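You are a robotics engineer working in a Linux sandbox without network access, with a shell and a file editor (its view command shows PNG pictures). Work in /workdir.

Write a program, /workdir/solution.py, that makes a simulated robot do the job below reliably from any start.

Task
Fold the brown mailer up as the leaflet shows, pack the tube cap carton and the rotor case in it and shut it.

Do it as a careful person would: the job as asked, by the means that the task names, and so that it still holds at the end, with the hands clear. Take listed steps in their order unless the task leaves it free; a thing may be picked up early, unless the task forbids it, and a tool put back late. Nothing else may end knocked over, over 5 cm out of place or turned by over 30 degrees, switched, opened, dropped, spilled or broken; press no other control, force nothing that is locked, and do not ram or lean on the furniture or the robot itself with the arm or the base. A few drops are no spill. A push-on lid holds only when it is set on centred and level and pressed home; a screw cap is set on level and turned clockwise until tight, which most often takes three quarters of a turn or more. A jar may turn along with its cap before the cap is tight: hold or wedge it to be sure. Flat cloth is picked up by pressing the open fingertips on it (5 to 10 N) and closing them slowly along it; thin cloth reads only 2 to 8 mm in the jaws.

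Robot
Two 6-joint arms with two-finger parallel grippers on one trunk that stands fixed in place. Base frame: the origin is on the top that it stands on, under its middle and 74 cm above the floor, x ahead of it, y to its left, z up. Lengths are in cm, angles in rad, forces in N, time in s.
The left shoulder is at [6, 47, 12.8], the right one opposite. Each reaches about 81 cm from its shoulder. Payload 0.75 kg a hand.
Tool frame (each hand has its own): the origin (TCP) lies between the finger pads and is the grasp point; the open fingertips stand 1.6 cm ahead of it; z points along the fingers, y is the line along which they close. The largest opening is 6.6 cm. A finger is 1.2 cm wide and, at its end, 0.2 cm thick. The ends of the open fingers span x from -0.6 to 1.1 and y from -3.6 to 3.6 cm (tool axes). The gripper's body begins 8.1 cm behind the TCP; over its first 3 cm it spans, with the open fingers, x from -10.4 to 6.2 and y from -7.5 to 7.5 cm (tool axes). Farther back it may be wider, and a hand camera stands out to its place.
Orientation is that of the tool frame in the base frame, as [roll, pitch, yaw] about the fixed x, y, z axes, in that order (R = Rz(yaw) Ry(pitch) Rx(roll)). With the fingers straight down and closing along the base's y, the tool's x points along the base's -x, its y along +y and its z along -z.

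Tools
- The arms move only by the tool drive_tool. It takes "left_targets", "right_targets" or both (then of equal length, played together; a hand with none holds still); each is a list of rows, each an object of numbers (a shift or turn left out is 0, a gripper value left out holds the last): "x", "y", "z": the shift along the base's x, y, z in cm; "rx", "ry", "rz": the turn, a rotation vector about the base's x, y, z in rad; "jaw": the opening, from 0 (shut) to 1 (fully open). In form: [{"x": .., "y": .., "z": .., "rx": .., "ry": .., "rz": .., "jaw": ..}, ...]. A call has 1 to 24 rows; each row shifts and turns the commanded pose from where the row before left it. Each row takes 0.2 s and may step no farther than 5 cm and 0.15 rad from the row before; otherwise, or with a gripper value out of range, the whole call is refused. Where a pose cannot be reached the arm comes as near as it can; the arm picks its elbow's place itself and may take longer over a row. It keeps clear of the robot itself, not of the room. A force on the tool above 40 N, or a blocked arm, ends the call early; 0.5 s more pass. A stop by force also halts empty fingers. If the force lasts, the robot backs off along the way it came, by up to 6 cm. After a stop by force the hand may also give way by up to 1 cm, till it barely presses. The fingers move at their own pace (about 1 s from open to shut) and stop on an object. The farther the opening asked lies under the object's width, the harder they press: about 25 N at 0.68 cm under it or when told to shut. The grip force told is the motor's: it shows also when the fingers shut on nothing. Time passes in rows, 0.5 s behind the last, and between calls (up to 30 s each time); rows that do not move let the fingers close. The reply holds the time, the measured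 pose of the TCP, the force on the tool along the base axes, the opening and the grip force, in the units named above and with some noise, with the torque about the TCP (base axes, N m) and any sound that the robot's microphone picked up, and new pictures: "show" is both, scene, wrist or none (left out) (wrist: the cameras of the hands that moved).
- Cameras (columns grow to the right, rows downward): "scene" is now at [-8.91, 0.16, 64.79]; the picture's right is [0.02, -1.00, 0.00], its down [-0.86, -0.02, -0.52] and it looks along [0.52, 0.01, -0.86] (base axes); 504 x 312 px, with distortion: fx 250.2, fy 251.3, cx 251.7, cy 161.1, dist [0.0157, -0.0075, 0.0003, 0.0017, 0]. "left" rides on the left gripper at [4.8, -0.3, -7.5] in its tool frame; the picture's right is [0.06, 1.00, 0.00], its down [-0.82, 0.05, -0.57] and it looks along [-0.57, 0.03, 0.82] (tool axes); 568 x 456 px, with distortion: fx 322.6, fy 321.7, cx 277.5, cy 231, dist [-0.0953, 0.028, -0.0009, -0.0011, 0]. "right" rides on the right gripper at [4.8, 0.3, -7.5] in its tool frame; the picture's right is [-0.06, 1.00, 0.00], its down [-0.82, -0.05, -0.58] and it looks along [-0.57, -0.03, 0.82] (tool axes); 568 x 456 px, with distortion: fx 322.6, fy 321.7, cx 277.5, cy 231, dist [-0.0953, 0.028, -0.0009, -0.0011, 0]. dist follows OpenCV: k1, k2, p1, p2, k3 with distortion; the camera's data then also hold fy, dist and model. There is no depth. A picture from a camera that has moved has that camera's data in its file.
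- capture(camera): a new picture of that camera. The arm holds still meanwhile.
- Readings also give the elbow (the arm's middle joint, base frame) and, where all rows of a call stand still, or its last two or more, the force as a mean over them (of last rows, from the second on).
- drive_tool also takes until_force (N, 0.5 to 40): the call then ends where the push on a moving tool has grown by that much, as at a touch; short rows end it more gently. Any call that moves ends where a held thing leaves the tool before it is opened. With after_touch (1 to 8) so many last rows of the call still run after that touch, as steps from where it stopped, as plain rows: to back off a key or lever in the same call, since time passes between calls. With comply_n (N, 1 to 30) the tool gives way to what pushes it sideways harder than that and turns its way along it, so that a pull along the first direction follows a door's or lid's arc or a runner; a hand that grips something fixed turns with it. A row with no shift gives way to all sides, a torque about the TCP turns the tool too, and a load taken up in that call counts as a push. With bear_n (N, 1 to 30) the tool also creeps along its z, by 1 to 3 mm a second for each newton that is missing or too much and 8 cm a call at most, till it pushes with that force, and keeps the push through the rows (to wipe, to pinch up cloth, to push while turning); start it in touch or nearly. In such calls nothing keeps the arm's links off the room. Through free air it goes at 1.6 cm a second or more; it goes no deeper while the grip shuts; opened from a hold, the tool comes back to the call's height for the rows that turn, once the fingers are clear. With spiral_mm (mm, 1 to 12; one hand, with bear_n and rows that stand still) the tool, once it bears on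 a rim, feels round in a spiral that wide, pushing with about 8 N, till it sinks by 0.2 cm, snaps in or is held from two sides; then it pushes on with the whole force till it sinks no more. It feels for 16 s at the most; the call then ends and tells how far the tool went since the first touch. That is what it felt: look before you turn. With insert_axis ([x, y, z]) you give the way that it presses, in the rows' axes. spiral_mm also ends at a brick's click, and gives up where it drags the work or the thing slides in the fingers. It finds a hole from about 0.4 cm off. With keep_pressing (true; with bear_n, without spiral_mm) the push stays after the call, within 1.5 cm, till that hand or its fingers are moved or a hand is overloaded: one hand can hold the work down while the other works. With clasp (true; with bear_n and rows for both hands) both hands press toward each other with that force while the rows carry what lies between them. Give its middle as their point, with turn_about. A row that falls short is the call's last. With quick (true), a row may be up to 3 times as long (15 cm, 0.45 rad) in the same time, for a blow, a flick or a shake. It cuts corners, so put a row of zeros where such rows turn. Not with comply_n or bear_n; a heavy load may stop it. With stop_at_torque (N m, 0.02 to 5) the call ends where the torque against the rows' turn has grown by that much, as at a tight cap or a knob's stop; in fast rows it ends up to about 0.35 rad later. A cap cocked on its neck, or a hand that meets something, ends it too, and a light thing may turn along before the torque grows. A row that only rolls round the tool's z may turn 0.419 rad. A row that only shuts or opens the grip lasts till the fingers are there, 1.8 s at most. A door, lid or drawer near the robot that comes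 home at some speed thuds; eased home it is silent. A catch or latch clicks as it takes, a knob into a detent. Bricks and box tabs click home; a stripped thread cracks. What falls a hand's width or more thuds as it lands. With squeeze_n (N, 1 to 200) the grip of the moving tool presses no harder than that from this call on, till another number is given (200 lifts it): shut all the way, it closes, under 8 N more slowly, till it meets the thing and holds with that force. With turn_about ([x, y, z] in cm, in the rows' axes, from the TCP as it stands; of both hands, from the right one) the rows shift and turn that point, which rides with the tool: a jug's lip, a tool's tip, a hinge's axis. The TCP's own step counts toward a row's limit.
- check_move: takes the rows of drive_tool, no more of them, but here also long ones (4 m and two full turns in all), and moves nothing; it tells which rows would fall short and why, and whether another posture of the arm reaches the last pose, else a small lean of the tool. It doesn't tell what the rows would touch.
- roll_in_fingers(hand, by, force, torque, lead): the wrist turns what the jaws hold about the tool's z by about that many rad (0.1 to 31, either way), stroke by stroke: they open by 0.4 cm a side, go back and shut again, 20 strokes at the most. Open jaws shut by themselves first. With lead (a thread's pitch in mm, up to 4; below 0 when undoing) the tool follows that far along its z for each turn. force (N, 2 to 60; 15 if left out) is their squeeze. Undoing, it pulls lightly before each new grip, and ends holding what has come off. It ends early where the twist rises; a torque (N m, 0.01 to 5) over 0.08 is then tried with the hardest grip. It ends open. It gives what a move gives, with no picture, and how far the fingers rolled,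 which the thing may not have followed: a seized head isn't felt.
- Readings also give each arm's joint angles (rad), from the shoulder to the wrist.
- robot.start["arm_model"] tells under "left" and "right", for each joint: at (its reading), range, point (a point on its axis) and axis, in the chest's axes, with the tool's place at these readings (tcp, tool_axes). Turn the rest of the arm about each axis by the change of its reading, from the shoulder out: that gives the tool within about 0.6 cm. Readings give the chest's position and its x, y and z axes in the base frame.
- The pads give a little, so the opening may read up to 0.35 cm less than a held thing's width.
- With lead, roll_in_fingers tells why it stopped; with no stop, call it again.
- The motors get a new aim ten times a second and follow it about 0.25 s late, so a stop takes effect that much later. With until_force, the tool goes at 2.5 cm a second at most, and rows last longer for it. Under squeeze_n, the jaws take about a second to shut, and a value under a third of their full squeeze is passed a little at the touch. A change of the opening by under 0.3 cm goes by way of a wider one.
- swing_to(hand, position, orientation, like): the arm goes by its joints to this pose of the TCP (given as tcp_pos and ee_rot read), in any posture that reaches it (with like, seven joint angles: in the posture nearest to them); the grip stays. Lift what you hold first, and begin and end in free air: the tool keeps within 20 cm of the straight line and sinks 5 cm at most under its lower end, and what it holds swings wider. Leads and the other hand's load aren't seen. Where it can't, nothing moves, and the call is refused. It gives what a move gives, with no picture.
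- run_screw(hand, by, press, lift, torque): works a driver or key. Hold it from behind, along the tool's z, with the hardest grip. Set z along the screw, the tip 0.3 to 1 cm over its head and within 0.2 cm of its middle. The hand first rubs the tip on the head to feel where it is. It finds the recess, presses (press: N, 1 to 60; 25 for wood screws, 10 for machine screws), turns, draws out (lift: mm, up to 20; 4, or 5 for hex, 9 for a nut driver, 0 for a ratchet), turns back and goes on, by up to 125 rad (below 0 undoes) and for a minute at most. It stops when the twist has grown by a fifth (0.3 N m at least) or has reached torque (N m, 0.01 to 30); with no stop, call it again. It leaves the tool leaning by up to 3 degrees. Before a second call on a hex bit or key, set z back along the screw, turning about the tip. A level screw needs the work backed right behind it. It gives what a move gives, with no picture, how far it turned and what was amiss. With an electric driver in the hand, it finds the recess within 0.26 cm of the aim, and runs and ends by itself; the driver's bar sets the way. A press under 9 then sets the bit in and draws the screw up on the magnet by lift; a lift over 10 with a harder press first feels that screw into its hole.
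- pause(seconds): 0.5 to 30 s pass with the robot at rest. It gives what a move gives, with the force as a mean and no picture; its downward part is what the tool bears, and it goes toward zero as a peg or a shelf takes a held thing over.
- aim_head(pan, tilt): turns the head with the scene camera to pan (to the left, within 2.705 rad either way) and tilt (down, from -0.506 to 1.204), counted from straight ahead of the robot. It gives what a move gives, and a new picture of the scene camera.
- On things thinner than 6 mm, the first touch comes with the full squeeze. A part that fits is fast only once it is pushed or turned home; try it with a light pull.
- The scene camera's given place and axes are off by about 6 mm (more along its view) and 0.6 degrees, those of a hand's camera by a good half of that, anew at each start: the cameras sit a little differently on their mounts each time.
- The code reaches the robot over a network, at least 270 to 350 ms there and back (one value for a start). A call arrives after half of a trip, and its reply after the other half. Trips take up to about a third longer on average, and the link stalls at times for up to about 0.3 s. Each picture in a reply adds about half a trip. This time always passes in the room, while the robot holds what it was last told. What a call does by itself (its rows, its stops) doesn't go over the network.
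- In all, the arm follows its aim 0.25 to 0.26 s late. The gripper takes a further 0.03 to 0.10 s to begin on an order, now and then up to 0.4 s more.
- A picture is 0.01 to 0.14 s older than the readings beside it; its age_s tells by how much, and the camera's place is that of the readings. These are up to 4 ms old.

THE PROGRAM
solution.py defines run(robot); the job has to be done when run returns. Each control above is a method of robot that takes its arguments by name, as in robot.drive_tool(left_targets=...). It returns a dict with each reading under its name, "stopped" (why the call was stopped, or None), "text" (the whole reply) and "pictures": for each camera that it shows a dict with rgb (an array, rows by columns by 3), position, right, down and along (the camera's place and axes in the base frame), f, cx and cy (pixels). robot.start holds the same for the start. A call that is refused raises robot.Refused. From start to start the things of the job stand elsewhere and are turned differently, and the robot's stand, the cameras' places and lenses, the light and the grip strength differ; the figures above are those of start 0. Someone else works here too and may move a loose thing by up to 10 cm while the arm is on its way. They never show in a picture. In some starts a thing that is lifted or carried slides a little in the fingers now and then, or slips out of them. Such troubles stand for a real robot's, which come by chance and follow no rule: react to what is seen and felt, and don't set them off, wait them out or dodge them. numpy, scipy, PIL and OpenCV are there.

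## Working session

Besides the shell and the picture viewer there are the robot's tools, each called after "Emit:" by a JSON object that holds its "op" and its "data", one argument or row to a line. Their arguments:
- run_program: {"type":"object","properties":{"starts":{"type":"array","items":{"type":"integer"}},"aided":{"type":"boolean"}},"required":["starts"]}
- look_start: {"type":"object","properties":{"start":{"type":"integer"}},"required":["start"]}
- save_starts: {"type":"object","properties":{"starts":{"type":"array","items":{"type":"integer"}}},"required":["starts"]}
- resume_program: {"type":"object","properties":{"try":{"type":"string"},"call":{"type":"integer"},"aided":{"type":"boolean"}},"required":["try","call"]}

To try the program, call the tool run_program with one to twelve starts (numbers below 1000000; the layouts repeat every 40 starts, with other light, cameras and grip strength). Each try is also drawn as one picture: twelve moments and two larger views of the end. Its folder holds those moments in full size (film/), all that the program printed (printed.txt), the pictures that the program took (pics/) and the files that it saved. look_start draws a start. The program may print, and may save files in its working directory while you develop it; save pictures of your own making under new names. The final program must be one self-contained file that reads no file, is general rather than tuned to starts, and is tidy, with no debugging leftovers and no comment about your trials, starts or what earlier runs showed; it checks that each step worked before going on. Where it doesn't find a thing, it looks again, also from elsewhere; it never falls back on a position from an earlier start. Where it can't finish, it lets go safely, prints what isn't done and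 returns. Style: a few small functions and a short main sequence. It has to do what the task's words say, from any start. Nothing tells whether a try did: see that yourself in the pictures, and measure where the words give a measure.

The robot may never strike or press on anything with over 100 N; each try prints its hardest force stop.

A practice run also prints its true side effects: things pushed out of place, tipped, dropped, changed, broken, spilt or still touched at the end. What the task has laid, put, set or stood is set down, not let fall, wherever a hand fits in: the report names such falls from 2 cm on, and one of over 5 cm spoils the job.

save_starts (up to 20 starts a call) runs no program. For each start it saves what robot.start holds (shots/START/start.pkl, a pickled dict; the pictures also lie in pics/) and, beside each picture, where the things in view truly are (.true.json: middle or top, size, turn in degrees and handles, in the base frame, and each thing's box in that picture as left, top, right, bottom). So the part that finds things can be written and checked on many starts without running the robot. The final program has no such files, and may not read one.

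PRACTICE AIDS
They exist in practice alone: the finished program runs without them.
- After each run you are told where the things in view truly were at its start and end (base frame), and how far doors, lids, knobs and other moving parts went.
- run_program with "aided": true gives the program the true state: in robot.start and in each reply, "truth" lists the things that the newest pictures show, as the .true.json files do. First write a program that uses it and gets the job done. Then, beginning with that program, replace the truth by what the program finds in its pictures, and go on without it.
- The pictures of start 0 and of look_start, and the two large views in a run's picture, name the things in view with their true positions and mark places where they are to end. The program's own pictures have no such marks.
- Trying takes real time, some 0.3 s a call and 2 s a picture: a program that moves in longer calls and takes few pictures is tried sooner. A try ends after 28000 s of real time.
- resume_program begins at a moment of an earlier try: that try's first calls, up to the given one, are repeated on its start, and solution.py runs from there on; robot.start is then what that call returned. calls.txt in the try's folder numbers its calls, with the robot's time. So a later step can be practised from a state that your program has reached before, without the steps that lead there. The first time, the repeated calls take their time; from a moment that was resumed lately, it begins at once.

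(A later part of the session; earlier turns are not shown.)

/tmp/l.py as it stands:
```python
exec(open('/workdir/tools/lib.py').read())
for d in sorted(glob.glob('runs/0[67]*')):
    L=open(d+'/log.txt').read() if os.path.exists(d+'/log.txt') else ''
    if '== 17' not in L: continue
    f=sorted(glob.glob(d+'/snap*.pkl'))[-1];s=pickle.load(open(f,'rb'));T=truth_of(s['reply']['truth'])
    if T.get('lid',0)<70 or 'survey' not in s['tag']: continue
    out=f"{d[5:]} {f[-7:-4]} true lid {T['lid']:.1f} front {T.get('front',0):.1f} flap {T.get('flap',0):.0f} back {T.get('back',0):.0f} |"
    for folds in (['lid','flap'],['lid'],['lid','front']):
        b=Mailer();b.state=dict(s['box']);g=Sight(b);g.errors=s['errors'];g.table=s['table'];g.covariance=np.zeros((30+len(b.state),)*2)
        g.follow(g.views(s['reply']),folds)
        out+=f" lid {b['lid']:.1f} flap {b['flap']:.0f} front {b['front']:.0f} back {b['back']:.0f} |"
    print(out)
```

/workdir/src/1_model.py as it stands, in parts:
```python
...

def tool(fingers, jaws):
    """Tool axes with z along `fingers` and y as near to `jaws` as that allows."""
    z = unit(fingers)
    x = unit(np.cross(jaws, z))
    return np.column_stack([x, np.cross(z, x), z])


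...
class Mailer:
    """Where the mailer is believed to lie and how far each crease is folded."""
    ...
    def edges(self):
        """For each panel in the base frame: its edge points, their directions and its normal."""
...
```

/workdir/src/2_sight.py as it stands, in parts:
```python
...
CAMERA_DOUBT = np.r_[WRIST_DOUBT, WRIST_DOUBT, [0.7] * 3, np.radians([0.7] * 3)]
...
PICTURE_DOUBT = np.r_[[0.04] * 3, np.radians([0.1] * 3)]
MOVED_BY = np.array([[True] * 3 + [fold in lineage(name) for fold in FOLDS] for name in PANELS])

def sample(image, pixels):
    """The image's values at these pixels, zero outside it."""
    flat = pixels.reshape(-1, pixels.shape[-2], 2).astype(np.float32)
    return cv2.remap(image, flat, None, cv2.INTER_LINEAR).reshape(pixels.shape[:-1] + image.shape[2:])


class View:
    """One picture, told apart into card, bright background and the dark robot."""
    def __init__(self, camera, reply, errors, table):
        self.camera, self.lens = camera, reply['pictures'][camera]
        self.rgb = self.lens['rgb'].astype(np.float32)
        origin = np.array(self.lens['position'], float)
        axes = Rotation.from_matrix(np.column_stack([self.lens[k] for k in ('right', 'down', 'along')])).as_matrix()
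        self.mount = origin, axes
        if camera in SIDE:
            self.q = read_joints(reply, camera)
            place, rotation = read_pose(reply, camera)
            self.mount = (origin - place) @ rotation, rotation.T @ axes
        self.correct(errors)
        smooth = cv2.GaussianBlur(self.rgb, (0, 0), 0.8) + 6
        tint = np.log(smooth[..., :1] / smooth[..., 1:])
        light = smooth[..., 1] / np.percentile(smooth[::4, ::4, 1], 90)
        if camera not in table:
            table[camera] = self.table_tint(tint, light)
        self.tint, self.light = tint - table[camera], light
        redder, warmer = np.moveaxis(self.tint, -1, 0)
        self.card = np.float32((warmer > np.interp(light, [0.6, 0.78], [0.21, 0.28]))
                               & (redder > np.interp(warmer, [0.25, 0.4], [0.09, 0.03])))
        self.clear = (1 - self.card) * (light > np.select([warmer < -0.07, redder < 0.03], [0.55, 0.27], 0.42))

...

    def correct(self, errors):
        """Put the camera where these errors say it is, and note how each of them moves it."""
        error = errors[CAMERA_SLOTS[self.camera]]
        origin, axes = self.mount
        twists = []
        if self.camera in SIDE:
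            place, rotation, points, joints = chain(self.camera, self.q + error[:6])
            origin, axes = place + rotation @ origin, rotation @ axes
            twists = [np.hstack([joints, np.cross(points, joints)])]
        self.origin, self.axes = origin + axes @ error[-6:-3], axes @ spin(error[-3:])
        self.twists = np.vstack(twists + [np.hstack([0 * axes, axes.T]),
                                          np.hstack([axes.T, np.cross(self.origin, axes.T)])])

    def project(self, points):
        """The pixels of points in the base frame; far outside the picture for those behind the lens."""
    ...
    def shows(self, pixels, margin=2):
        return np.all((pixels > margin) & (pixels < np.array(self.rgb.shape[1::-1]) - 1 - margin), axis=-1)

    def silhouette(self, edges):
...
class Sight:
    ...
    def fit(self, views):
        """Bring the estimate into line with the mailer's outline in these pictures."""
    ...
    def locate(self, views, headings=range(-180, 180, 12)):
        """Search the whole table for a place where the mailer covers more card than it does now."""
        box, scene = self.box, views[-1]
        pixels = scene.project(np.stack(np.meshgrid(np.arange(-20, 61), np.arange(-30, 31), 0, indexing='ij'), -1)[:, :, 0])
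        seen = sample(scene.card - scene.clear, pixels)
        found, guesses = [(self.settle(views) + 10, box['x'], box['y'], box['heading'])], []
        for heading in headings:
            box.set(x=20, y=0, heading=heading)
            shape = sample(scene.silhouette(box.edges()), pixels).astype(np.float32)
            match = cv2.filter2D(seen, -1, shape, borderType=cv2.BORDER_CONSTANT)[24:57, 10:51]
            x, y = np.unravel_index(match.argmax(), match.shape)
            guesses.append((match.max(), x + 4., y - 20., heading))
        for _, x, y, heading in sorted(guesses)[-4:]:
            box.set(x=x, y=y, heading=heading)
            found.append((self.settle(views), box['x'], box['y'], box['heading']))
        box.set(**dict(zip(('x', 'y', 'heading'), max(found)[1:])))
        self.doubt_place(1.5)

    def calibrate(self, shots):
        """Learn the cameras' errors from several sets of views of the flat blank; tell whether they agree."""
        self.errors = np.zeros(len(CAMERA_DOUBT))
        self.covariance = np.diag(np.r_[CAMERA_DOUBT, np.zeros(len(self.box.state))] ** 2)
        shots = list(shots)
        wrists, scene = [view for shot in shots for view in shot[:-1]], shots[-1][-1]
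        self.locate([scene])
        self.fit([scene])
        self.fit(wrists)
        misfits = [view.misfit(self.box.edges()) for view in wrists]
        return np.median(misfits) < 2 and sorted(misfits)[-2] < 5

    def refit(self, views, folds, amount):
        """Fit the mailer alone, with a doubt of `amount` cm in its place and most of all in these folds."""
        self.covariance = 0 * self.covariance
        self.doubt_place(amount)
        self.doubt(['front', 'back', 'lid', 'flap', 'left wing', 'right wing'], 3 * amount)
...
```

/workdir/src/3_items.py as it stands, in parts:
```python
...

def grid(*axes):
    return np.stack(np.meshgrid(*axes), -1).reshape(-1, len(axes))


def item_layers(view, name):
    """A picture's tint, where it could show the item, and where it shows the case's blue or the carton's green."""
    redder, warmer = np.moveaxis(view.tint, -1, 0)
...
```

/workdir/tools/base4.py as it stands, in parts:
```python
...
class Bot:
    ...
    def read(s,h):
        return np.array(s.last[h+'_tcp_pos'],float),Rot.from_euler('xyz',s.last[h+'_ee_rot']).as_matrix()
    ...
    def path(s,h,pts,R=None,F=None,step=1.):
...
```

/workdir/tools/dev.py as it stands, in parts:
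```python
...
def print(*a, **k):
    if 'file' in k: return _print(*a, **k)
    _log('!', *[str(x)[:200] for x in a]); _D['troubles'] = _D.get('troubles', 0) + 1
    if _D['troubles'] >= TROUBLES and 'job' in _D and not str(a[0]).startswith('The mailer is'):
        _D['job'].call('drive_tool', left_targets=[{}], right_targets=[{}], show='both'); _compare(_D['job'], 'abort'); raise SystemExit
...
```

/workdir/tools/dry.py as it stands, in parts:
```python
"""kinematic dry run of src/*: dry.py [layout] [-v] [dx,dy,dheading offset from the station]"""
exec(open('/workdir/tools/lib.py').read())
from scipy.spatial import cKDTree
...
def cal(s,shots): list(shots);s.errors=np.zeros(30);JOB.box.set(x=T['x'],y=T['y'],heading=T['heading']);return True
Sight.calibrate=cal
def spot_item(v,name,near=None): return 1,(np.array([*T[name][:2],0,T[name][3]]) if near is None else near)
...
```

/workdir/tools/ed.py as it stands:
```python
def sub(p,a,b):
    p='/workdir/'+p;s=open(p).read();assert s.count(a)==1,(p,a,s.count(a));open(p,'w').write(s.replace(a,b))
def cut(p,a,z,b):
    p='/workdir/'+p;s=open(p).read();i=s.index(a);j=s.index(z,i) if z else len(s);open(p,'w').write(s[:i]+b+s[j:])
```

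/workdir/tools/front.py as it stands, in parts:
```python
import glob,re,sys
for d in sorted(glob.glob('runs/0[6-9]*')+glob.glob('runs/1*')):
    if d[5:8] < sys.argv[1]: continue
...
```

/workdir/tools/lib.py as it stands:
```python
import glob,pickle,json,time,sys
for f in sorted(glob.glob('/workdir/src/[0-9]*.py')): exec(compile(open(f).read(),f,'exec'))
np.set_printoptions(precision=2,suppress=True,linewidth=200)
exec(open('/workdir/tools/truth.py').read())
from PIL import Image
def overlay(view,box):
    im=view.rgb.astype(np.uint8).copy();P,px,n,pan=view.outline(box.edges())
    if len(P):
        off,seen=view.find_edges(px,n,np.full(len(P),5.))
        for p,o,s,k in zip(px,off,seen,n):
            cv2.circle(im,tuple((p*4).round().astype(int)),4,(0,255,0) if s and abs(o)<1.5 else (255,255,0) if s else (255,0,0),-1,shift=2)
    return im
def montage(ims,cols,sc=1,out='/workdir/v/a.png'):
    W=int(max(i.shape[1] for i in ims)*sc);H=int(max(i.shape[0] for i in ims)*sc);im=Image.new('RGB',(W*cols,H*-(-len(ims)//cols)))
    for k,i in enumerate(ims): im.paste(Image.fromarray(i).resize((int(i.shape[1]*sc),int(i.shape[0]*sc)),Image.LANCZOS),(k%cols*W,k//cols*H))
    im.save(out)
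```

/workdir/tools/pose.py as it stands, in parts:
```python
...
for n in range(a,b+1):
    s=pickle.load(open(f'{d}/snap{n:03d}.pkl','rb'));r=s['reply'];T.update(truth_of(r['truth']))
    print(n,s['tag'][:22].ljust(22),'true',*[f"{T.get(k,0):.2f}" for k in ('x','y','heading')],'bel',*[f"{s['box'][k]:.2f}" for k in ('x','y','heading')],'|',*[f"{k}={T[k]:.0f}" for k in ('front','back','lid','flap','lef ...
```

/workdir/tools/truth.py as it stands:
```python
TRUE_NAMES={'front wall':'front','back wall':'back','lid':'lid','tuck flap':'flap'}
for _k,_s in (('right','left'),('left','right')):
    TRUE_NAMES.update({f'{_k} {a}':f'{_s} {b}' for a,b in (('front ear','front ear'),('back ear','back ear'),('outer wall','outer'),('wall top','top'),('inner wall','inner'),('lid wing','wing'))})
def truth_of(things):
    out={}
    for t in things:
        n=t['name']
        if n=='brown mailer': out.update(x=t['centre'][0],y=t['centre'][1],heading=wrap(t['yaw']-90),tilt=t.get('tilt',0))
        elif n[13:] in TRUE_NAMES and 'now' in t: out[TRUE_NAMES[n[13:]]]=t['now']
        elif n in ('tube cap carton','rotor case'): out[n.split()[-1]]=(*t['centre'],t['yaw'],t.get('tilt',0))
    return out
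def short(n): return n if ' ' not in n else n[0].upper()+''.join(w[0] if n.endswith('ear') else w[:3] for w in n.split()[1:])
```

Emit:
{"op": "resume_program", "data": {
  "try": "079_start74",
  "call": 295,
  "aided": true
}}

```text
start 74: the program ran to its end; ended at 1101 s after 53 calls; force stops 1, the hardest at 40 N; side effects: none; picture: runs/083_start74/film.png
truly, at the start (base frame, cm): brown mailer middle [18.2, 4.6, 0.2], turned 109.0 degrees; tube cap carton middle [26.4, 34.4, 0.9], turned -163.0 degrees; brown mailer inside top [17.9, 4.5, 0.3], turned 109.0 degrees; rotor case middle [12.7, -32.2, 0.9], turned -144.0 degrees; brown mailer left front ear middle [29.1, -2.5, 0.2], turned to -0.0 degrees (shut 90.0, open 0.0); brown mailer left wall top middle [23.0, -9.2, 0.2], turned to -0.0 degrees (shut 90.0, open 0.0); brown mailer left inner wall middle [24.0, -12.2, 0.2], turned to -0.0 degrees (shut 90.0, open 0.0); brown mailer left outer wall middle [21.9, -6.1, 0.2], turned to -0.0 degrees (shut 90.0, open 0.0); brown mailer right front ear middle [22.5, 16.9, 0.2], turned to -0.0 degrees (shut 90.0, open 0.0); brown mailer front wall middle [25.9, 7.2, 0.2], turned to 0.0 degrees (shut 90.0, open 0.0); brown mailer left back ear middle [14.0, -7.6, 0.2], turned to 0.0 degrees (shut 90.0, open 0.0); brown mailer right outer wall middle [14.6, 15.3, 0.2], turned to -0.0 degrees (shut 90.0, open 0.0); brown mailer right wall top middle [13.5, 18.4, 0.2], turned to -0.0 degrees (shut 90.0, open 0.0); brown mailer right inner wall middle [12.5, 21.5, 0.2], turned to -0.0 degrees (shut 90.0, open 0.0); brown mailer back wall middle [10.6, 2.0, 0.2], turned to -0.0 degrees (shut 90.0, open 0.0); brown mailer left lid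 wing middle [6.1, -9.4, 0.2], turned to 0.0 degrees (shut 90.0, open 0.0)
truly, at the end (base frame, cm): brown mailer left wall top middle [26.2, -8.0, 6.0], turned to 91.5 degrees (shut 90.0, open 0.0); brown mailer right wall top middle [26.1, 8.0, 6.0], turned to 95.0 degrees (shut 90.0, open 0.0); brown mailer left outer wall middle [26.3, -8.3, 3.1], turned to 89.5 degrees (shut 90.0, open 0.0); brown mailer left lid wing middle [26.1, -7.2, 3.7], turned to 90.4 degrees (shut 90.0, open 0.0); brown mailer left inner wall middle [26.2, -7.6, 3.2], turned to 87.8 degrees (shut 90.0, open 0.0); brown mailer right outer wall middle [26.1, 8.4, 3.1], turned to 89.5 degrees (shut 90.0, open 0.0); brown mailer right lid wing middle [26.0, 7.2, 3.7], turned to 90.0 degrees (shut 90.0, open 0.0); brown mailer right inner wall middle [26.1, 7.7, 3.1], turned to 84.3 degrees (shut 90.0, open 0.0); brown mailer lid middle [26.1, 0.0, 5.8], turned to 91.2 degrees (shut 90.0, open 0.0); brown mailer tuck flap middle [31.1, 0.1, 3.0], turned to 88.4 degrees (shut 90.0, open 0.0); brown mailer front wall middle [31.4, 0.1, 3.1], turned to 89.1 degrees (shut 90.0, open 0.0); brown mailer back wall middle [21.1, 0.0, 3.1], turned to 91.3 degrees (shut 90.0, open 0.0)
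truly, parts that move: brown mailer left front ear turns from 90 (shut) to 0 (open) degrees: -0 at the start, -0.8 to 143.8 on the way, 89.4 at the end; brown mailer left wall top turns from 90 (shut) to 0 (open) degrees: -0 at the start, -1 to 95.1 on the way, 91.5 at the end; brown mailer left inner wall turns from 90 (shut) to 0 (open) degrees: -0 at the start, -0 to 109.7 on the way, 87.8 at the end; brown mailer left outer wall turns from 90 (shut) to 0 (open) degrees: -0 at the start, -1.4 to 90.4 on the way, 89.5 at the end; brown mailer right front ear turns from 90 (shut) to 0 (open) degrees: -0 at the start, -1.1 to 144.3 on the way, 89.4 at the end; brown mailer front wall turns from 90 (shut) to 0 (open) degrees: 0 at the start, 0 to 124.6 on the way, 89.1 at the end; brown mailer left back ear turns from 90 (shut) to 0 (open) degrees: 0 at the start, -5.2 to 145.1 on the way, 89.4 at the end; brown mailer right outer wall turns from 90 (shut) to 0 (open) degrees: -0 at the start, -0.2 to 90.5 on the way, 89.5 at the end
```

```bash
cd /workdir; for d in runs/082* runs/083*; do echo $d; grep -E '^!|LET GO|force on the tool' $d/log.txt | cut -c1-250 | uniq -c | head -8; done; head -60 runs/082_start42/log.txt | cut -c1-200 | tail -45
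```

```text
runs/082_start41
      1 ! The mailer is folded, packed and shut.
runs/082_start42
      1    LET GO: the mailer is not where it was
      1 ! crease_inner_wall (left): the mailer is not where it was.
      1    LET GO: the mailer is not where it was
      1 ! crease_inner_wall (left): the mailer is not where it was.
      1    LET GO: the mailer is not where it was
      1 ! crease_inner_wall (left): the mailer is not where it was.
      1    LET GO: the mailer is not where it was
      1 ! crease_inner_wall (left): the mailer is not where it was.
runs/082_start43
      1 67 222s slide<drag l[-2.3 11.2 0.3] lag[-9. -0.5 0.2] F3 w0.00 r[-2.3 -11.5 0.3] lag[-6.8 -0.3 0.2] F7 w0.00 stopped in row 3 (left hand): the force on the tool passed its limit at 40 N (the readings are from after the stop); the commanded pose is no
      1    LET GO: stopped in row 3 (left hand): the force on the tool passed its limit at 40 N (the readings are from after the stop); the commanded pose is now the measured one
      1 ! crease_wing (left): stopped in row 3 (left hand): the force on the tool passed its limit at 40 N (the readings are from after the stop); the commanded pose is now the measured one.
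      1 ! The mailer is folded, packed and shut.
runs/082_start44
      1 ! The mailer is folded, packed and shut.
runs/082_start46
      1    LET GO: the left hand missed its grip
      1 ! crease_inner_wall (left): the left hand missed its grip.
      1 ! The mailer is folded, packed and shut.
runs/082_start48
      1 ! The mailer is folded, packed and shut.
runs/082_start50
      1 47 157s crease<crease_inner_wall r[2.4 -15.2 8.3] lag[0.1 0. -7.8] F6 w5.72 rot[-24.1 0.2 0.1] stopped in row 1 (right hand): the force on the tool passed its limit at 42 N (the readings are from after the stop); the commanded pose is now the measure
      1    LET GO: stopped in row 1 (right hand): the force on the tool passed its limit at 42 N (the readings are from after the stop); the commanded pose is now the measured one
      1 ! The mailer is folded, packed and shut.
runs/082_start51
      1 ! The mailer is folded, packed and shut.
runs/082_start52
      1 ! The mailer is folded, packed and shut.
runs/082_start53
      1 ! The mailer is folded, packed and shut.
runs/082_start72
      1    LET GO: the right hand missed its grip
      1 ! fold_front_wall (right): the right hand missed its grip.
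      1 ! shut_lid (right): it did not take.
      1 ! The mailer is folded, packed and shut.
runs/082_start79
      1 ! crease_wing (left): it did not take.
      1 ! The mailer is folded, packed and shut.
runs/083_start74
      1 302 982s pull_clear<pick r[-15. -29. 1.8] lag[-1.9 -4.9 0.1] F4 w0.89 stopped in row 13 (right hand): the force on the tool passed its limit at 40 N (the readings are from after the stop); the commanded pose is now the measured one
      1    LET GO: stopped in row 13 (right hand): the force on the tool passed its limit at 40 N (the readings are from after the stop); the commanded pose is now the measured one
      1 ! pack (case): stopped in row 13 (right hand): the force on the tool passed its limit at 40 N (the readings are from after the stop); the commanded pose is now the measured one.
      1 ! The mailer is folded, packed and shut.
13 49s look_from<find_items l[6.2 23.2 19. ] lag[0. -0. 0.1] F3 w6.61 r[7.9 -18.7 19. ] lag[0. -0. 0.] F4 w6.61 
   item carton left 0.06 [13.5 13.4  0.   0. ] err -5.32,-12.28,-65 z0.9 tilt 0
   item case left 0.00 [ 27.9  33.9   0.  -49.7] err -4.64,60.76,-81 z0.9 tilt 0
   item carton right 0.04 [12.7  4.5  0.  19.2] err -6.12,-21.18,-46 z0.9 tilt 0
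   item case right 0.00 [ 16.9 -13.1   0.  -49.7] err -15.64,13.76,-81 z0.9 tilt 0
   item carton scene 0.86 [18.7 25.7  0.  65.6] err -0.14,-0.04,1 z0.9 tilt 0
   item case scene 0.53 [ 32.7 -27.4   0.   31.8] err 0.18,-0.50,1 z0.9 tilt 0
14 52s look_from<find_items l[-1.2 34. 27. ] lag[-0.1 0.2 0.1] F3 w6.61 r[1.3 -30. 27. ] lag[-0.3 0.2 0. ] F3 w6.61 
   item carton left 1.00 [18.2 25.4  0.  65.8] err -0.60,-0.32,1 z0.9 tilt 0
   item case left 0.29 [ -2.1  -6.5   0.  107.2] err -34.62,20.36,76 z0.9 tilt 0
   item carton right 0.45 [17.2 23.2  0.  65.5] err -1.56,-2.52,1 z0.9 tilt 0
   item case right 0.86 [ 32.4 -26.9   0.   31.4] err -0.14,-0.02,0 z0.9 tilt 0
   item carton scene 0.78 [18.7 25.7  0.  65.9] err -0.06,0.04,1 z0.9 tilt 0
   item case scene 0.53 [ 32.7 -27.4   0.   31.2] err 0.18,-0.50,0 z0.9 tilt 0
15 59s look_closely<pick l[-4.7 27.2 9.6] lag[0.1 -0.1 0. ] F3 w6.61 
16 60s look_closely<pick l[-4.7 27.2 9.6] lag[0.1 -0.1 0. ] F3 w6.61 
   item carton left 0.98 [18.3 25.4  0.  64.3] err -0.52,-0.30,-1 z0.9 tilt 0
17 63s pick<make_room l[-4.7 27.2 0.7] lag[0.1 0. 0. ] F3 w6.61 
18 65s grip<pick l[-4.7 27.2 0.7] lag[0. -0. -0.] F6 w4.67 
19 66s bear<pick l[-4.7 27.2 3.6] lag[0.1 -0.1 -0.1] F4 w4.67 
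20 69s bear<carry_low l[-4.1 30.9 3.7] lag[-0.1 -0. 0. ] F4 w4.67 
21 72s bear<put l[-4.1 30.9 0.7] lag[0. 0. -0.] F13 w4.67 
22 73s put<make_room l[-4.1 30.9 0.6] lag[-0. 0.1 -0.1] F2 w5.48 
23 76s put<make_room l[-4.1 30.9 11.6] lag[0.1 0.1 -0.1] F4 w5.48 
24 80s look_from<survey l[6.2 23.2 19. ] lag[0.1 -0. -0.1] F3 w6.58 r[7.9 -18.7 19. ] lag[-0.2 0.2 -0.1] F2 w6.61 
   #14 follow 0.94 at 21.9,-2.0,-2 agree 0.94 clear 141 err -0.35,-0.21,-0.2
25 85s look_closely<pick r[11.4 -24.5 9.7] lag[-0.1 -0. 0.1] F6 w6.61 
   item case right 1.00 [ 32.1 -27.    0.   31.4] err -0.42,-0.14,0 z0.9 tilt 0
26 87s pick<make_room r[11.2 -24.6 0.6] lag[0.1 0. -0. ] F2 w6.61 
27 90s grip<pick r[11.2 -24.6 0.7] lag[-0. 0.1 -0.1] F5 w4.32 
28 92s bear<pick r[11.2 -24.6 3.6] lag[0. 0.2 -0. ] F4 w4.32 
29 93s bear<carry_low r[5.2 -28.8 3.7] lag[0.1 -0. 0.1] F4 w4.32 
30 96s bear<put r[5.2 -28.8 0.7] lag[0. -0. 0.2] F16 w4.32 
31 98s put<make_room r[5.2 -28.8 0.8] lag[-0. 0. 0.] F3 w5.13 
32 100s put<make_room r[5.2 -28.8 11.6] lag[0.1 0. -0. ] F4 w5.13 
33 105s look_from<survey l[6.3 23.3 19. ] lag[0.3 -0.2 0.1] F2 w6.58 r[7.9 -18.7 19. ] lag[0.1 0.1 -0. ] F3 w6.61 
   #17 follow 0.94 at 21.8,-2.0,-2 agree 0.94 clear 138 err -0.36,-0.25,-0.2
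34 108s approach<hold l[0. 11.5 7.3] lag[-0. 0. 0.] F6 w0.00 
   #18 glance 0.57 at 21.8,-2.0,-2 agree 0.57 clear 233 err -0.36,-0.25,-0.2
   LET GO: the mailer is not where it was
35 111s release<let_go l[0.9 12.5 15. ] lag[0. 0.1 -0.2] F4 w2.00 
36 113s release<let_go r[8.1 -20.1 26.7] lag[-0.1 0. -0.4] F3 w6.61 
37 115s look_from<survey l[6.3 23.3 19. ] lag[0. -0.1 -0.3] F5 w6.61 r[7.9 -18.7 19. ] lag[-0.2 0. 0. ] F3 w6.61 
   #19 follow 0.94 at 21.9,-2.0,-2 agree 0.94 clear 141 err -0.35,-0.25,-0.2
! crease_inner_wall (left): the mailer is not where it was.
```

```bash
cd /workdir; python3 - <<'EOF'
exec(open('/workdir/tools/lib.py').read())
ims=[]
for n,cam in ((18,'left'),(17,'left'),(17,'right')):
    s=pickle.load(open(f'runs/082_start42/snap{n:03d}.pkl','rb'));b=Mailer();b.state=s['box'];v=View(cam,s['reply'],s['errors'],s['table'])
    ims+=[overlay(v,b)]
    m=np.dstack([v.card*255,v.clear*255,0*v.card]).astype(np.uint8);ims.append(m)
    if n==18:
        sil=v.silhouette(b.edges())>0
        for nm,mask in (('card',v.card>0),('clear',v.clear>0)):
            k=sil&mask;print(nm,k.sum(),np.percentile(v.tint[k],[5,50,95],axis=0).T,np.percentile(v.light[k],[5,50,95]))
        k=~sil&(v.clear>0);print('out',k.sum(),np.percentile(v.tint[k],[5,50,95],axis=0).T,np.percentile(v.light[k],[5,50,95]));print(s['table'])
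montage(ims[::2]+ims[1::2],3,.8)
EOF
```

```text
card 57121 [[0.16 0.19 0.23]
 [0.28 0.32 0.39]] [0.73 0.84 0.97]
clear 49650 [[-0.01  0.15  0.17]
 [-0.12  0.25  0.28]] [0.32 0.83 0.98]
out 37289 [[-0.09 -0.03  0.03]
 [-0.15 -0.08  0.01]] [0.3  1.15 1.37]
{'left': array([-0.01,  0.19], dtype=float32), 'right': array([-0.12,  0.02], dtype=float32), 'scene': array([-0.09,  0.04], dtype=float32)}
```

View /workdir/v/a.png

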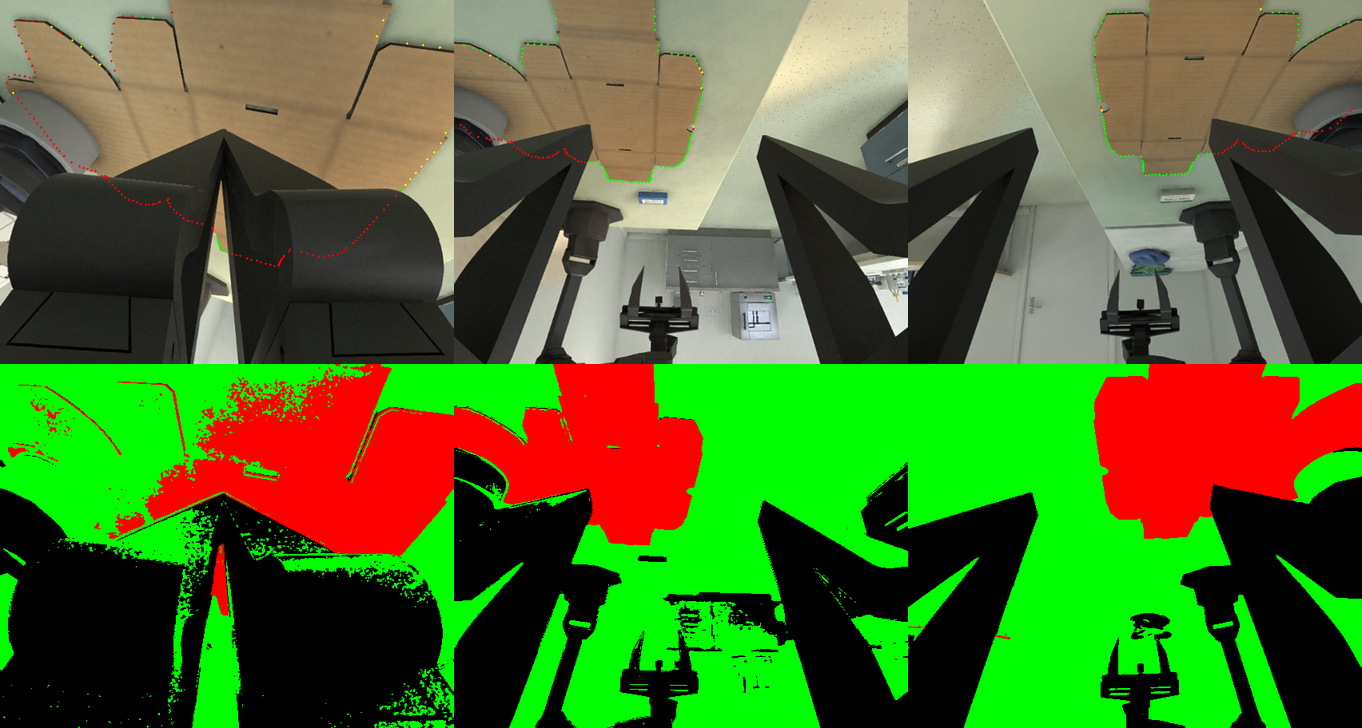

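```bash
cd /workdir; cat > /tmp/c.py <<'EOF'
exec(open('/workdir/tools/lib.py').read())
import multiprocessing as mp
cv2.setNumThreads(1)
def work(d):
    try: S=[pickle.load(open(f'{d}/snap{n:03d}.pkl','rb')) for n in range(2,10)]
    except FileNotFoundError: return []
    if 'survey' not in S[-1]['tag'] or 'calibrate' not in open(d+'/log.txt').read()[:300]: return []
    last=S[-1];b=Mailer();b.state=last['box'];out=[]
    for cam in ('left','right','scene'):
        C,B=[],[]
        for s in S:
            v=View(cam,s['reply'],last['errors'],last['table']);sil=v.silhouette(b.edges())
            k=np.ones((9,9),np.uint8) if cam!='scene' else np.ones((5,5),np.uint8)
            ins=(cv2.erode(sil,k)>0)&(v.light>.45);ring=(cv2.dilate(sil,k,iterations=4)>0)&~(cv2.dilate(sil,k)>0)&(v.light>.6)
            C.append(v.tint[ins][::7]);B.append(v.tint[ring][::3])
        C,B=np.vstack(C),np.vstack(B)
        out.append((d[5:],cam,np.r_[np.percentile(C[:,0],[10,50]),np.percentile(C[:,1],[10,50,90]),np.percentile(B[:,0],[50,90]),np.percentile(B[:,1],[10,50,90])]))
    return out
D={}
for d in sorted(glob.glob('runs/0[6-9]*')): D[d.split('_')[1]]=d if os.path.exists(d+'/snap009.pkl') else D.get(d.split('_')[1],d)
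with mp.Pool(2) as P: R=sum(P.map(work,list(D.values())),[])
pickle.dump(R,open('/tmp/c.pkl','wb'))
for cam in ('left','right','scene'):
    A=np.array([r[2] for r in R if r[1]==cam]);print(cam,len(A),'card red10,50 warm10,50,90 | bg red50,90 warm10,50,90');print(np.percentile(A,[0,5,50,95,100],axis=0).round(2))
for r in sorted(R,key=lambda r:r[2][3])[:8]+sorted(R,key=lambda r:-r[2][9])[:5]: print(r[0],r[1],r[2].round(2))
EOF
sed -i '1a import os' /tmp/c.py; python3 /tmp/c.py
```

```text
left 58 card red10,50 warm10,50,90 | bg red50,90 warm10,50,90
[[ 0.15  0.18  0.24  0.29  0.39 -0.07 -0.   -0.15 -0.13 -0.01]
 [ 0.22  0.23  0.37  0.39  0.4  -0.01  0.01 -0.02 -0.    0.01]
 [ 0.23  0.24  0.39  0.41  0.42  0.    0.01 -0.    0.01  0.02]
 [ 0.24  0.26  0.41  0.44  0.46  0.01  0.04  0.    0.03  0.05]
 [ 0.27  0.28  0.47  0.5   0.52  0.05  0.05  0.02  0.09  0.11]]
right 58 card red10,50 warm10,50,90 | bg red50,90 warm10,50,90
[[ 0.19  0.2   0.3   0.33  0.39 -0.03  0.   -0.09 -0.07  0.  ]
 [ 0.22  0.22  0.36  0.38  0.4  -0.01  0.01 -0.03 -0.01  0.  ]
 [ 0.23  0.24  0.37  0.4   0.41  0.    0.01 -0.01 -0.    0.01]
 [ 0.24  0.26  0.4   0.42  0.44  0.01  0.05 -0.    0.01  0.04]
 [ 0.33  0.34  0.59  0.61  0.63  0.1   0.11  0.14  0.18  0.21]]
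scene 58 card red10,50 warm10,50,90 | bg red50,90 warm10,50,90
[[ 0.21  0.22  0.36  0.39  0.41 -0.01  0.01 -0.05 -0.01  0.01]
 [ 0.22  0.23  0.36  0.39  0.41 -0.    0.01 -0.02  0.    0.01]
 [ 0.23  0.24  0.38  0.4   0.42  0.    0.02 -0.01  0.    0.02]
 [ 0.24  0.25  0.4   0.43  0.47  0.01  0.08 -0.    0.02  0.12]
 [ 0.33  0.35  0.6   0.63  0.65  0.1   0.11  0.13  0.19  0.23]]
082_start42 left [ 0.15  0.18  0.24  0.29  0.41 -0.07 -0.   -0.15 -0.13 -0.01]
078_start68 right [ 0.2   0.21  0.3   0.33  0.39 -0.03  0.01 -0.09 -0.07  0.01]
079_start76 left [ 0.22  0.22  0.35  0.37  0.39 -0.    0.01 -0.02 -0.    0.01]
069_start15 right [ 0.19  0.2   0.36  0.38  0.41 -0.03  0.01 -0.03 -0.02  0.02]
073_start54 right [ 0.22  0.22  0.36  0.38  0.4   0.    0.04 -0.02 -0.01  0.04]
078_start69 right [ 0.2   0.23  0.34  0.38  0.41 -0.01  0.01 -0.07 -0.03  0.01]
079_start55 left [ 0.22  0.23  0.37  0.39  0.4   0.    0.01 -0.01 -0.    0.01]
069_start2 right [ 0.22  0.23  0.37  0.39  0.4   0.    0.01 -0.01 -0.    0.01]
078_start64 scene [0.33 0.35 0.6  0.63 0.65 0.1  0.11 0.13 0.19 0.23]
078_start64 right [0.33 0.34 0.59 0.61 0.63 0.1  0.11 0.14 0.18 0.21]
082_start42 right [0.25 0.32 0.41 0.53 0.57 0.08 0.09 0.   0.12 0.15]
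082_start42 scene [ 0.24  0.28  0.39  0.47  0.56  0.05  0.08 -0.    0.08  0.14]
078_start68 scene [ 0.23  0.25  0.38  0.42  0.47  0.01  0.08 -0.01  0.01  0.12]
```

```bash
cd /workdir; cat > /tmp/e.py <<'EOF'
exec(open('/workdir/tools/ed.py').read())
cut('src/2_sight.py',"        tint = np.log(smooth[..., :1]","    def correct(",'''        self.tint = np.log(smooth[..., :1] / smooth[..., 1:])
        self.light = smooth[..., 1] / np.percentile(smooth[::4, ::4, 1], 90)
        if camera not in table:
            table[camera] = self.table_tint()
        self.classify(table[camera])

    def classify(self, reference):
        """Take the tints from this reference on, and tell the card from the background by them."""
        self.tint = self.tint - reference
        redder, warmer = np.moveaxis(self.tint, -1, 0)
        self.card = np.float32((warmer > np.interp(self.light, [0.6, 0.78], [0.21, 0.28]))
                               & (redder > np.interp(warmer, [0.25, 0.4], [0.09, 0.03])))
        self.clear = (1 - self.card) * (self.light > np.select([warmer < -0.07, redder < 0.03], [0.55, 0.27], 0.42))

    def table_tint(self):
        """The colour of the table, which is the greenest of the bright things at its level."""
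        pixels = self.project(grid(np.arange(-5, 30), np.arange(-40, 40), [0]))
        tints = sample(self.tint, pixels)[self.shows(pixels) & (sample(self.light, pixels) > 0.6)]
        return np.median(tints[tints[:, 0] < np.percentile(tints[:, 0], 10) + 0.06], axis=0)

    def card_tints(self, edges):
        """The tints that show where the mailer is believed to be, and could be its own."""
        return self.tint[(self.silhouette(edges) > 0) & (self.light > 0.45) & np.all(self.tint > CARD_TINT / 2, axis=2)]

''')
sub('src/2_sight.py','''MOVED_BY =''','''CARD_TINT = np.array([0.22, 0.37])  # the least log(red / green) and log(red / blue) of card, beyond the table's
MOVED_BY =''')
sub('src/2_sight.py','''        self.fit([scene])
        self.fit(wrists)
''','''        self.fit([scene])
        for views in zip(*shots):  # a sunlit table looks warmer than it is, which card in the shade gives away
            tints = np.vstack([CARD_TINT, *(view.card_tints(self.box.edges()) for view in views)])
            excess = np.minimum(np.percentile(tints, 15, axis=0) - CARD_TINT, 0)
            self.table[views[0].camera] += excess
            for view in views:
                view.classify(excess)
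        self.fit(wrists)
''')
sub('src/2_sight.py','''        self.errors = np.zeros(len(CAMERA_DOUBT))
''','''        self.table, self.errors = {}, np.zeros(len(CAMERA_DOUBT))
''')
sub('src/2_sight.py',"pixels = scene.project(np.stack(np.meshgrid(np.arange(-20, 61), np.arange(-30, 31), 0, indexing='ij'), -1)[:, :, 0])","pixels = scene.project(grid(np.arange(-30, 31), np.arange(-20, 61), [0])[:, [1, 0, 2]].reshape(81, 61, 3))")
sub('src/3_items.py','''def grid(*axes):
    return np.stack(np.meshgrid(*axes), -1).reshape(-1, len(axes))


''','')
sub('src/1_model.py','''def tool(fingers, jaws):''','''def grid(*axes):
    """All combinations of these values, as rows."""
    return np.stack(np.meshgrid(*axes, indexing='ij'), -1).reshape(-1, len(axes))


def tool(fingers, jaws):''')
sub('src/2_sight.py',"grid(np.arange(-30, 31), np.arange(-20, 61), [0])[:, [1, 0, 2]].reshape(81, 61, 3)","grid(np.arange(-20, 61), np.arange(-30, 31), [0]).reshape(81, 61, 3)")
EOF
python3 /tmp/e.py
cat > v/V2.py <<'EOF'
_cl=View.classify
def cl(self,ref):
    if hasattr(self,'card') and ref.min()<-0.02 and not getattr(View,'last',None) is ref: View.last=ref;print('X',os.environ.get('D'),self.camera,ref.round(2),flush=True)
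    _cl(self,ref)
View.classify=cl
import os
EOF
sed -i 's/^def work(d):/def work(d):\n    import os;os.environ["D"]=d/' tools/recal.py; python3 tools/recal.py v/V2.py '0[78]*' 2>&1 | tail -40
```

```text
X runs/078_start69 right [-0.01 -0.02]
X runs/078_start68 right [-0.02 -0.06]
X runs/079_start42 left [-0.06 -0.12]
X runs/082_start42 left [-0.06 -0.12]
54 runs; median |err| [0.23 0.14 0.42] res [0.42 0.46 1.04] norm [4.05 5.  ] cpu 1.7
079_start72 True err [-1.05 -0.04  0.38] res [0.63 0.37 1.05] norm 4.1 moved 0.0
082_start72 True err [-1.04 -0.05  0.39] res [0.64 0.37 1.04] norm 4.1 moved 0.0
```

```bash
cd /workdir; grep -B12 -A6 'force on the tool' runs/082_start43/log.txt | head -22 | cut -c1-210; echo; grep -B8 -A8 'force on the tool' runs/082_start50/log.txt | head -17 | cut -c1-210; echo; head -22 runs/083_start74/log.txt | cut -c1-200
```

```text
   item carton left 0.00 [ 22.9  33.9   0.  -49.7] err 11.86,2.96,-35 z0.9 tilt 0
   item case left 0.00 [ 22.9  33.9   0.  -49.7] err 19.36,56.96,-40 z0.9 tilt 0
   item carton right 0.03 [ 35.2  -3.    0.  179.9] err 24.24,-33.94,15 z0.9 tilt 0
   item case right 0.00 [ 16.9 -14.1   0.  -49.7] err 13.36,8.96,-40 z0.9 tilt 0
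   item carton scene 0.95 [ 10.5  30.6   0.  165. ] err -0.50,-0.32,0 z0.9 tilt 0
   item case scene 1.00 [  2.7 -23.2   0.  171. ] err -0.82,-0.12,1 z0.9 tilt 0
63 213s approach<hold l[-2.3 11.5 7.3] lag[-0.2 0. 0. ] F5 w0.00 
   #26 glance 0.92 at 23.0,-0.5,3 agree 0.92 clear 44 err -0.82,-0.46,-0.8
64 215s hold<square_up l[-2.3 11.5 0.3] lag[0. 0.1 0.1] F21 w0.00 
65 218s approach<hold r[-2.3 -11.5 7.3] lag[-0.1 0. -0.1] F4 w0.00 
   #27 glance 0.95 at 22.9,-0.2,3 agree 0.96 clear 23 err -0.87,-0.10,-0.8
66 220s hold<square_up r[-2.3 -11.5 0.3] lag[0. -0. 0.1] F20 w0.00 
67 222s slide<drag l[-2.3 11.2 0.3] lag[-9. -0.5 0.2] F3 w0.00 r[-2.3 -11.5 0.3] lag[-6.8 -0.3 0.2] F7 w0.00 stopped in row 3 (left hand): the force on the tool passed its limit at 40 N (the readings are from a
   LET GO: stopped in row 3 (left hand): the force on the tool passed its limit at 40 N (the readings are from after the stop); the commanded pose is now the measured one
68 224s release<let_go l[-10.3 11.8 8.2] lag[-0.1 0.3 -0.2] F3 w1.99 
69 226s release<let_go r[-8.3 -12.7 8.2] lag[-0.6 -0. -0.2] F4 w1.99 
70 228s swing<route 
71 230s swing<route 
72 232s look_from<survey l[-2.8 21. 19. ] lag[0.1 -0. -0. ] F2 w6.60 r[-2.8 -21. 19. ] lag[0.2 0. 0.2] F2 w6.60 
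   #28 follow 0.63 at 24.2,-0.3,4 agree 0.94 clear 145 err -0.75,-0.31,-0.1
! crease_wing (left): stopped in row 3 (left hand): the force on the tool passed its limit at 40 N (the readings are from after the stop); the commanded pose is now the measured one.
73 236s look_from<find_items l[6.3 20.9 19. ] lag[0. -0. -0.1] F1 w6.60 r[3.4 -21. 19. ] lag[0.2 -0. 0.1] F2 w6.60 

40 136s approach<crease r[2.5 -14.7 5.3] lag[0.2 0. -0.1] F3 w6.59 rot[0.1 -0.1 -0.1] 
   #17 glance 0.99 at 21.5,-0.5,5 agree 0.98 clear 7 err -0.09,0.06,1.0
41 139s crease<crease_inner_wall r[2.5 -14.7 0.3] lag[0. -0.1 0.4] F27 w6.59 rot[-0.1 0. 0.1] 
42 141s crease<crease_inner_wall r[2.5 -14.7 0.3] lag[0. -0. 0.] F15 w6.55 rot[-0.3 0. 0. ] 
43 142s crease<crease_inner_wall r[2.5 -14.7 0.3] lag[0. -0.1 0. ] F14 w6.59 rot[-0.3 -0.3 0.1] 
44 148s grip<crease r[2.5 -14.7 0.3] lag[-0.1 -0. 0.1] F14 w5.60 rot[-0.1 -0.3 0.1] 
45 154s crease<crease_inner_wall r[2.4 -15.2 0.3] lag[0. 0.1 0.1] F30 w5.43 rot[1. 0.5 -0.3] 
46 156s crease<crease_inner_wall r[2.4 -15.2 0.3] lag[0. 0.1 0.1] F33 w5.42 rot[1.4 0.6 -0.3] 
47 157s crease<crease_inner_wall r[2.4 -15.2 8.3] lag[0.1 0. -7.8] F6 w5.72 rot[-24.1 0.2 0.1] stopped in row 1 (right hand): the force on the tool passed its limit at 42 N (the readings are from after the stop
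   LET GO: stopped in row 1 (right hand): the force on the tool passed its limit at 42 N (the readings are from after the stop); the commanded pose is now the measured one
48 159s release<let_go l[9.4 22.3 26.6] lag[0.1 0.1 -0.5] F3 w6.55 
49 161s release<let_go r[2.5 -13.1 7.7] lag[-0.1 -0.1 -0.4] F3 w6.59 
50 163s swing<route 
51 165s swing<route 
52 168s look_from<survey l[9.4 20.8 19. ] lag[0.2 0.2 0.3] F2 w6.55 r[5.7 -21. 19. ] lag[0.2 -0. 0. ] F3 w6.59 
   #18 follow 0.92 at 21.4,-0.7,5 agree 0.92 clear 193 err -0.06,0.10,-0.1 Rinn=18
== 2 crease_front_wall right from call 52 t=168 clock 09:25:58

== 16 pack case from call 295 t=959 clock 10:09:46
296 961s look_from<find_items l[3.1 20.7 19. ] lag[0. -0.1 -0.1] F6 w6.60 r[1.8 -21.3 19. ] lag[-0.1 0. -0.5] F1 w6.60 
   item case left 0.00 [ 16.9  33.9   0.  -49.7] err 4.16,66.06,-86 z0.9 tilt 0
   item case right 0.00 [ 17.9 -34.1   0.  -49.7] err 5.16,-1.94,-86 z0.9 tilt 0
   item case scene 0.89 [ 12.8 -32.2   0.   36.1] err 0.14,-0.02,0 z0.9 tilt 0
297 965s look_closely<pull_clear r[-13.3 -29.8 9.7] lag[0.1 0.1 -0.1] F4 w6.60 
   item case right 1.00 [ 12.9 -32.3   0.   36.1] err 0.22,-0.14,0 z0.9 tilt 0
298 970s pull_clear<pick r[-10. -23.7 1.8] lag[0. 0.1 -0. ] F4 w0.73 
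299 972s release<pull_clear r[-9.3 -22.5 11.6] lag[0. -0. -0.] F3 w0.73 
300 975s look_from<find_items l[3.1 20.7 19. ] lag[-0. -0. -0.1] F4 w6.60 r[1.8 -21.3 19. ] lag[-0.1 0. -0.1] F1 w6.60 
   item case left 0.00 [ 16.9  33.9   0.  -49.7] err 8.76,72.66,-87 z0.9 tilt 0
   item case right 0.00 [15.4  1.5  0.  55.8] err 7.32,40.32,19 z0.9 tilt 0
   item case scene 0.77 [  8.5 -39.1   0.   34.1] err 0.36,-0.32,-3 z0.9 tilt 0
301 979s look_closely<pull_clear r[-17.4 -35.6 9.7] lag[0.1 0.1 -0. ] F3 w6.60 
   item case right 0.82 [  8.3 -38.9   0.   33.8] err 0.16,-0.12,-3 z0.9 tilt 0
302 982s pull_clear<pick r[-15. -29. 1.8] lag[-1.9 -4.9 0.1] F4 w0.89 stopped in row 13 (right hand): the force on the tool passed its limit at 40 N (the readings are from after the stop); the command
   LET GO: stopped in row 13 (right hand): the force on the tool passed its limit at 40 N (the readings are from after the stop); the commanded pose is now the measured one
303 984s release<let_go l[3. 22.2 26.5] lag[0.1 0. -0.4] F2 w6.60 
304 987s release<let_go r[-16.6 -33.1 9.8] lag[0.1 -0. -0.1] F3 w2.87 
305 988s swing<route 
306 990s swing<route 
307 993s look_from<survey l[3.1 20.7 19. ] lag[0.2 0. 0.1] F3 w6.60 r[1.8 -21.3 19. ] lag[-0. -0. -0.3] F3 w6.57 
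```

```bash
cd /workdir; awk '/^== 17/{f=1} f' runs/082_start72/log.txt | grep -vE 'approach|release|look_from' | cut -c1-175 | head -64; python3 /tmp/l.py | tail -16
```

```text
== 17 shut_lid right from call 322 t=982 clock 09:47:58
   #86 glance 0.81 at 26.6,-0.7,2 agree 0.81 clear 56 err -1.15,-0.12,1.2 lid=-30(-5) Rtop=85(+5)
325 991s hold<shut_lid l[0. 7.9 6.2] lag[-0.1 0.1 0.1] F16 w0.00 
326 992s hold<shut_lid l[0. 7.9 6.2] lag[-0. 0.1 0.1] F24 w0.00 
   #87 glance 0.84 at 26.6,-0.6,2 agree 0.88 clear 46 err -1.12,0.13,0.6 Rtop=85(+5)
331 1004s tuck_flap<shut_lid r[-6.9 -1.4 17.5] lag[-0.1 0.2 0.1] F8 w4.62 
     spy back=88 lid=-7 flap=66 Ltop=87 Linn=92
332 1006s tuck_flap<shut_lid r[-1.1 -1.5 14.7] lag[-0.3 0.2 0.1] F5 w5.02 
     spy lid=23 flap=82
333 1009s tuck_flap<shut_lid r[0.7 -1.5 11.6] lag[-0. -0. -0.2] F6 w5.08 
     spy lid=39 flap=106
334 1012s tuck_flap<shut_lid r[1.3 -1.5 10. ] lag[0.2 -0.3 -0.2] F12 w3.88 stopped in row 8 (right hand): the held thing left the tool; the commanded pose is now the measured 
     spy lid=47 flap=123
335 1015s tuck_flap<shut_lid l[-0.1 7.7 6.2] lag[0. 0.1 0.1] F24 w0.00 r[1.8 -1.5 8.5] lag[-0. -0.3 -0.3] F10 w3.72 
     spy back=91 lid=60 flap=132
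336 1018s tuck_flap<shut_lid l[-0.1 7.7 6.2] lag[0. 0. 0.1] F24 w0.00 r[2.1 -1.6 7.4] lag[-0.1 -0.2 -0.4] F6 w4.19 
     spy lid=70 flap=128
337 1021s shut_lid r[4.2 -0.4 6.6] lag[-0.5 -0.1 -0.3] F5 w5.64 
     spy lid=84 flap=95
338 1024s shut_lid r[3.9 -0.5 5.6] lag[-0.5 -0.1 -0.2] F13 w4.93 
     spy lid=91 flap=88
339 1026s shut_lid r[3.2 -0.6 5.5] lag[0.5 -0. -0. ] F12 w3.60 
     spy
344 1036s swing<route 
345 1040s swing<route 
   #97 follow 0.94 at 26.8,-0.8,2 agree 0.95 clear 36 err -1.14,-0.02,0.8 lid=81 flap=97(-8) Rtop=86(+4)
! shut_lid (right): it did not take.
   #98 glance 0.98 at 26.7,-0.9,2 agree 0.99 clear 3 err -1.18,-0.13,1.1 flap=97(-8) Rtop=86(+4)
349 1051s hold<shut_lid l[-0. 7.9 6.2] lag[-0.1 -0. 0.1] F11 w0.00 
350 1053s hold<shut_lid l[-0. 7.9 6.2] lag[-0.1 -0. 0. ] F23 w0.00 
   #99 glance 0.97 at 26.7,-0.7,2 agree 0.99 clear 4 err -1.24,0.11,0.8 flap=97(-7) Ltop=95(-5) Linn=84(+6) Rtop=86(+4)
355 1064s shut_lid r[4.4 -0.4 7.2] lag[-0.2 -0.1 -0.5] F4 w5.61 
     spy
356 1067s shut_lid r[4.4 -0.4 5.3] lag[-0.2 -0.1 0.1] F16 w5.39 
     spy lid=91 flap=88
357 1069s shut_lid r[3.5 -0.6 5.1] lag[0.3 0.1 0.1] F16 w3.81 
     spy
   #103 follow 0.94 at 26.8,-0.9,2 agree 0.95 clear 39 lid=91(-5) flap=88(-4) Ltop=95(-5) Linn=84(+6) Rtop=86(+4)
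! The mailer is folded, packed and shut.
== end 09:50:31Traceback (most recent call last):
  File "/tmp/l.py", line 3, in <module>
    L=open(d+'/log.txt').read() if os.path.exists(d+'/log.txt') else ''
                                   ^^
NameError: name 'os' is not defined. Did you mean: 'cos'? Or did you forget to import 'os'?
```

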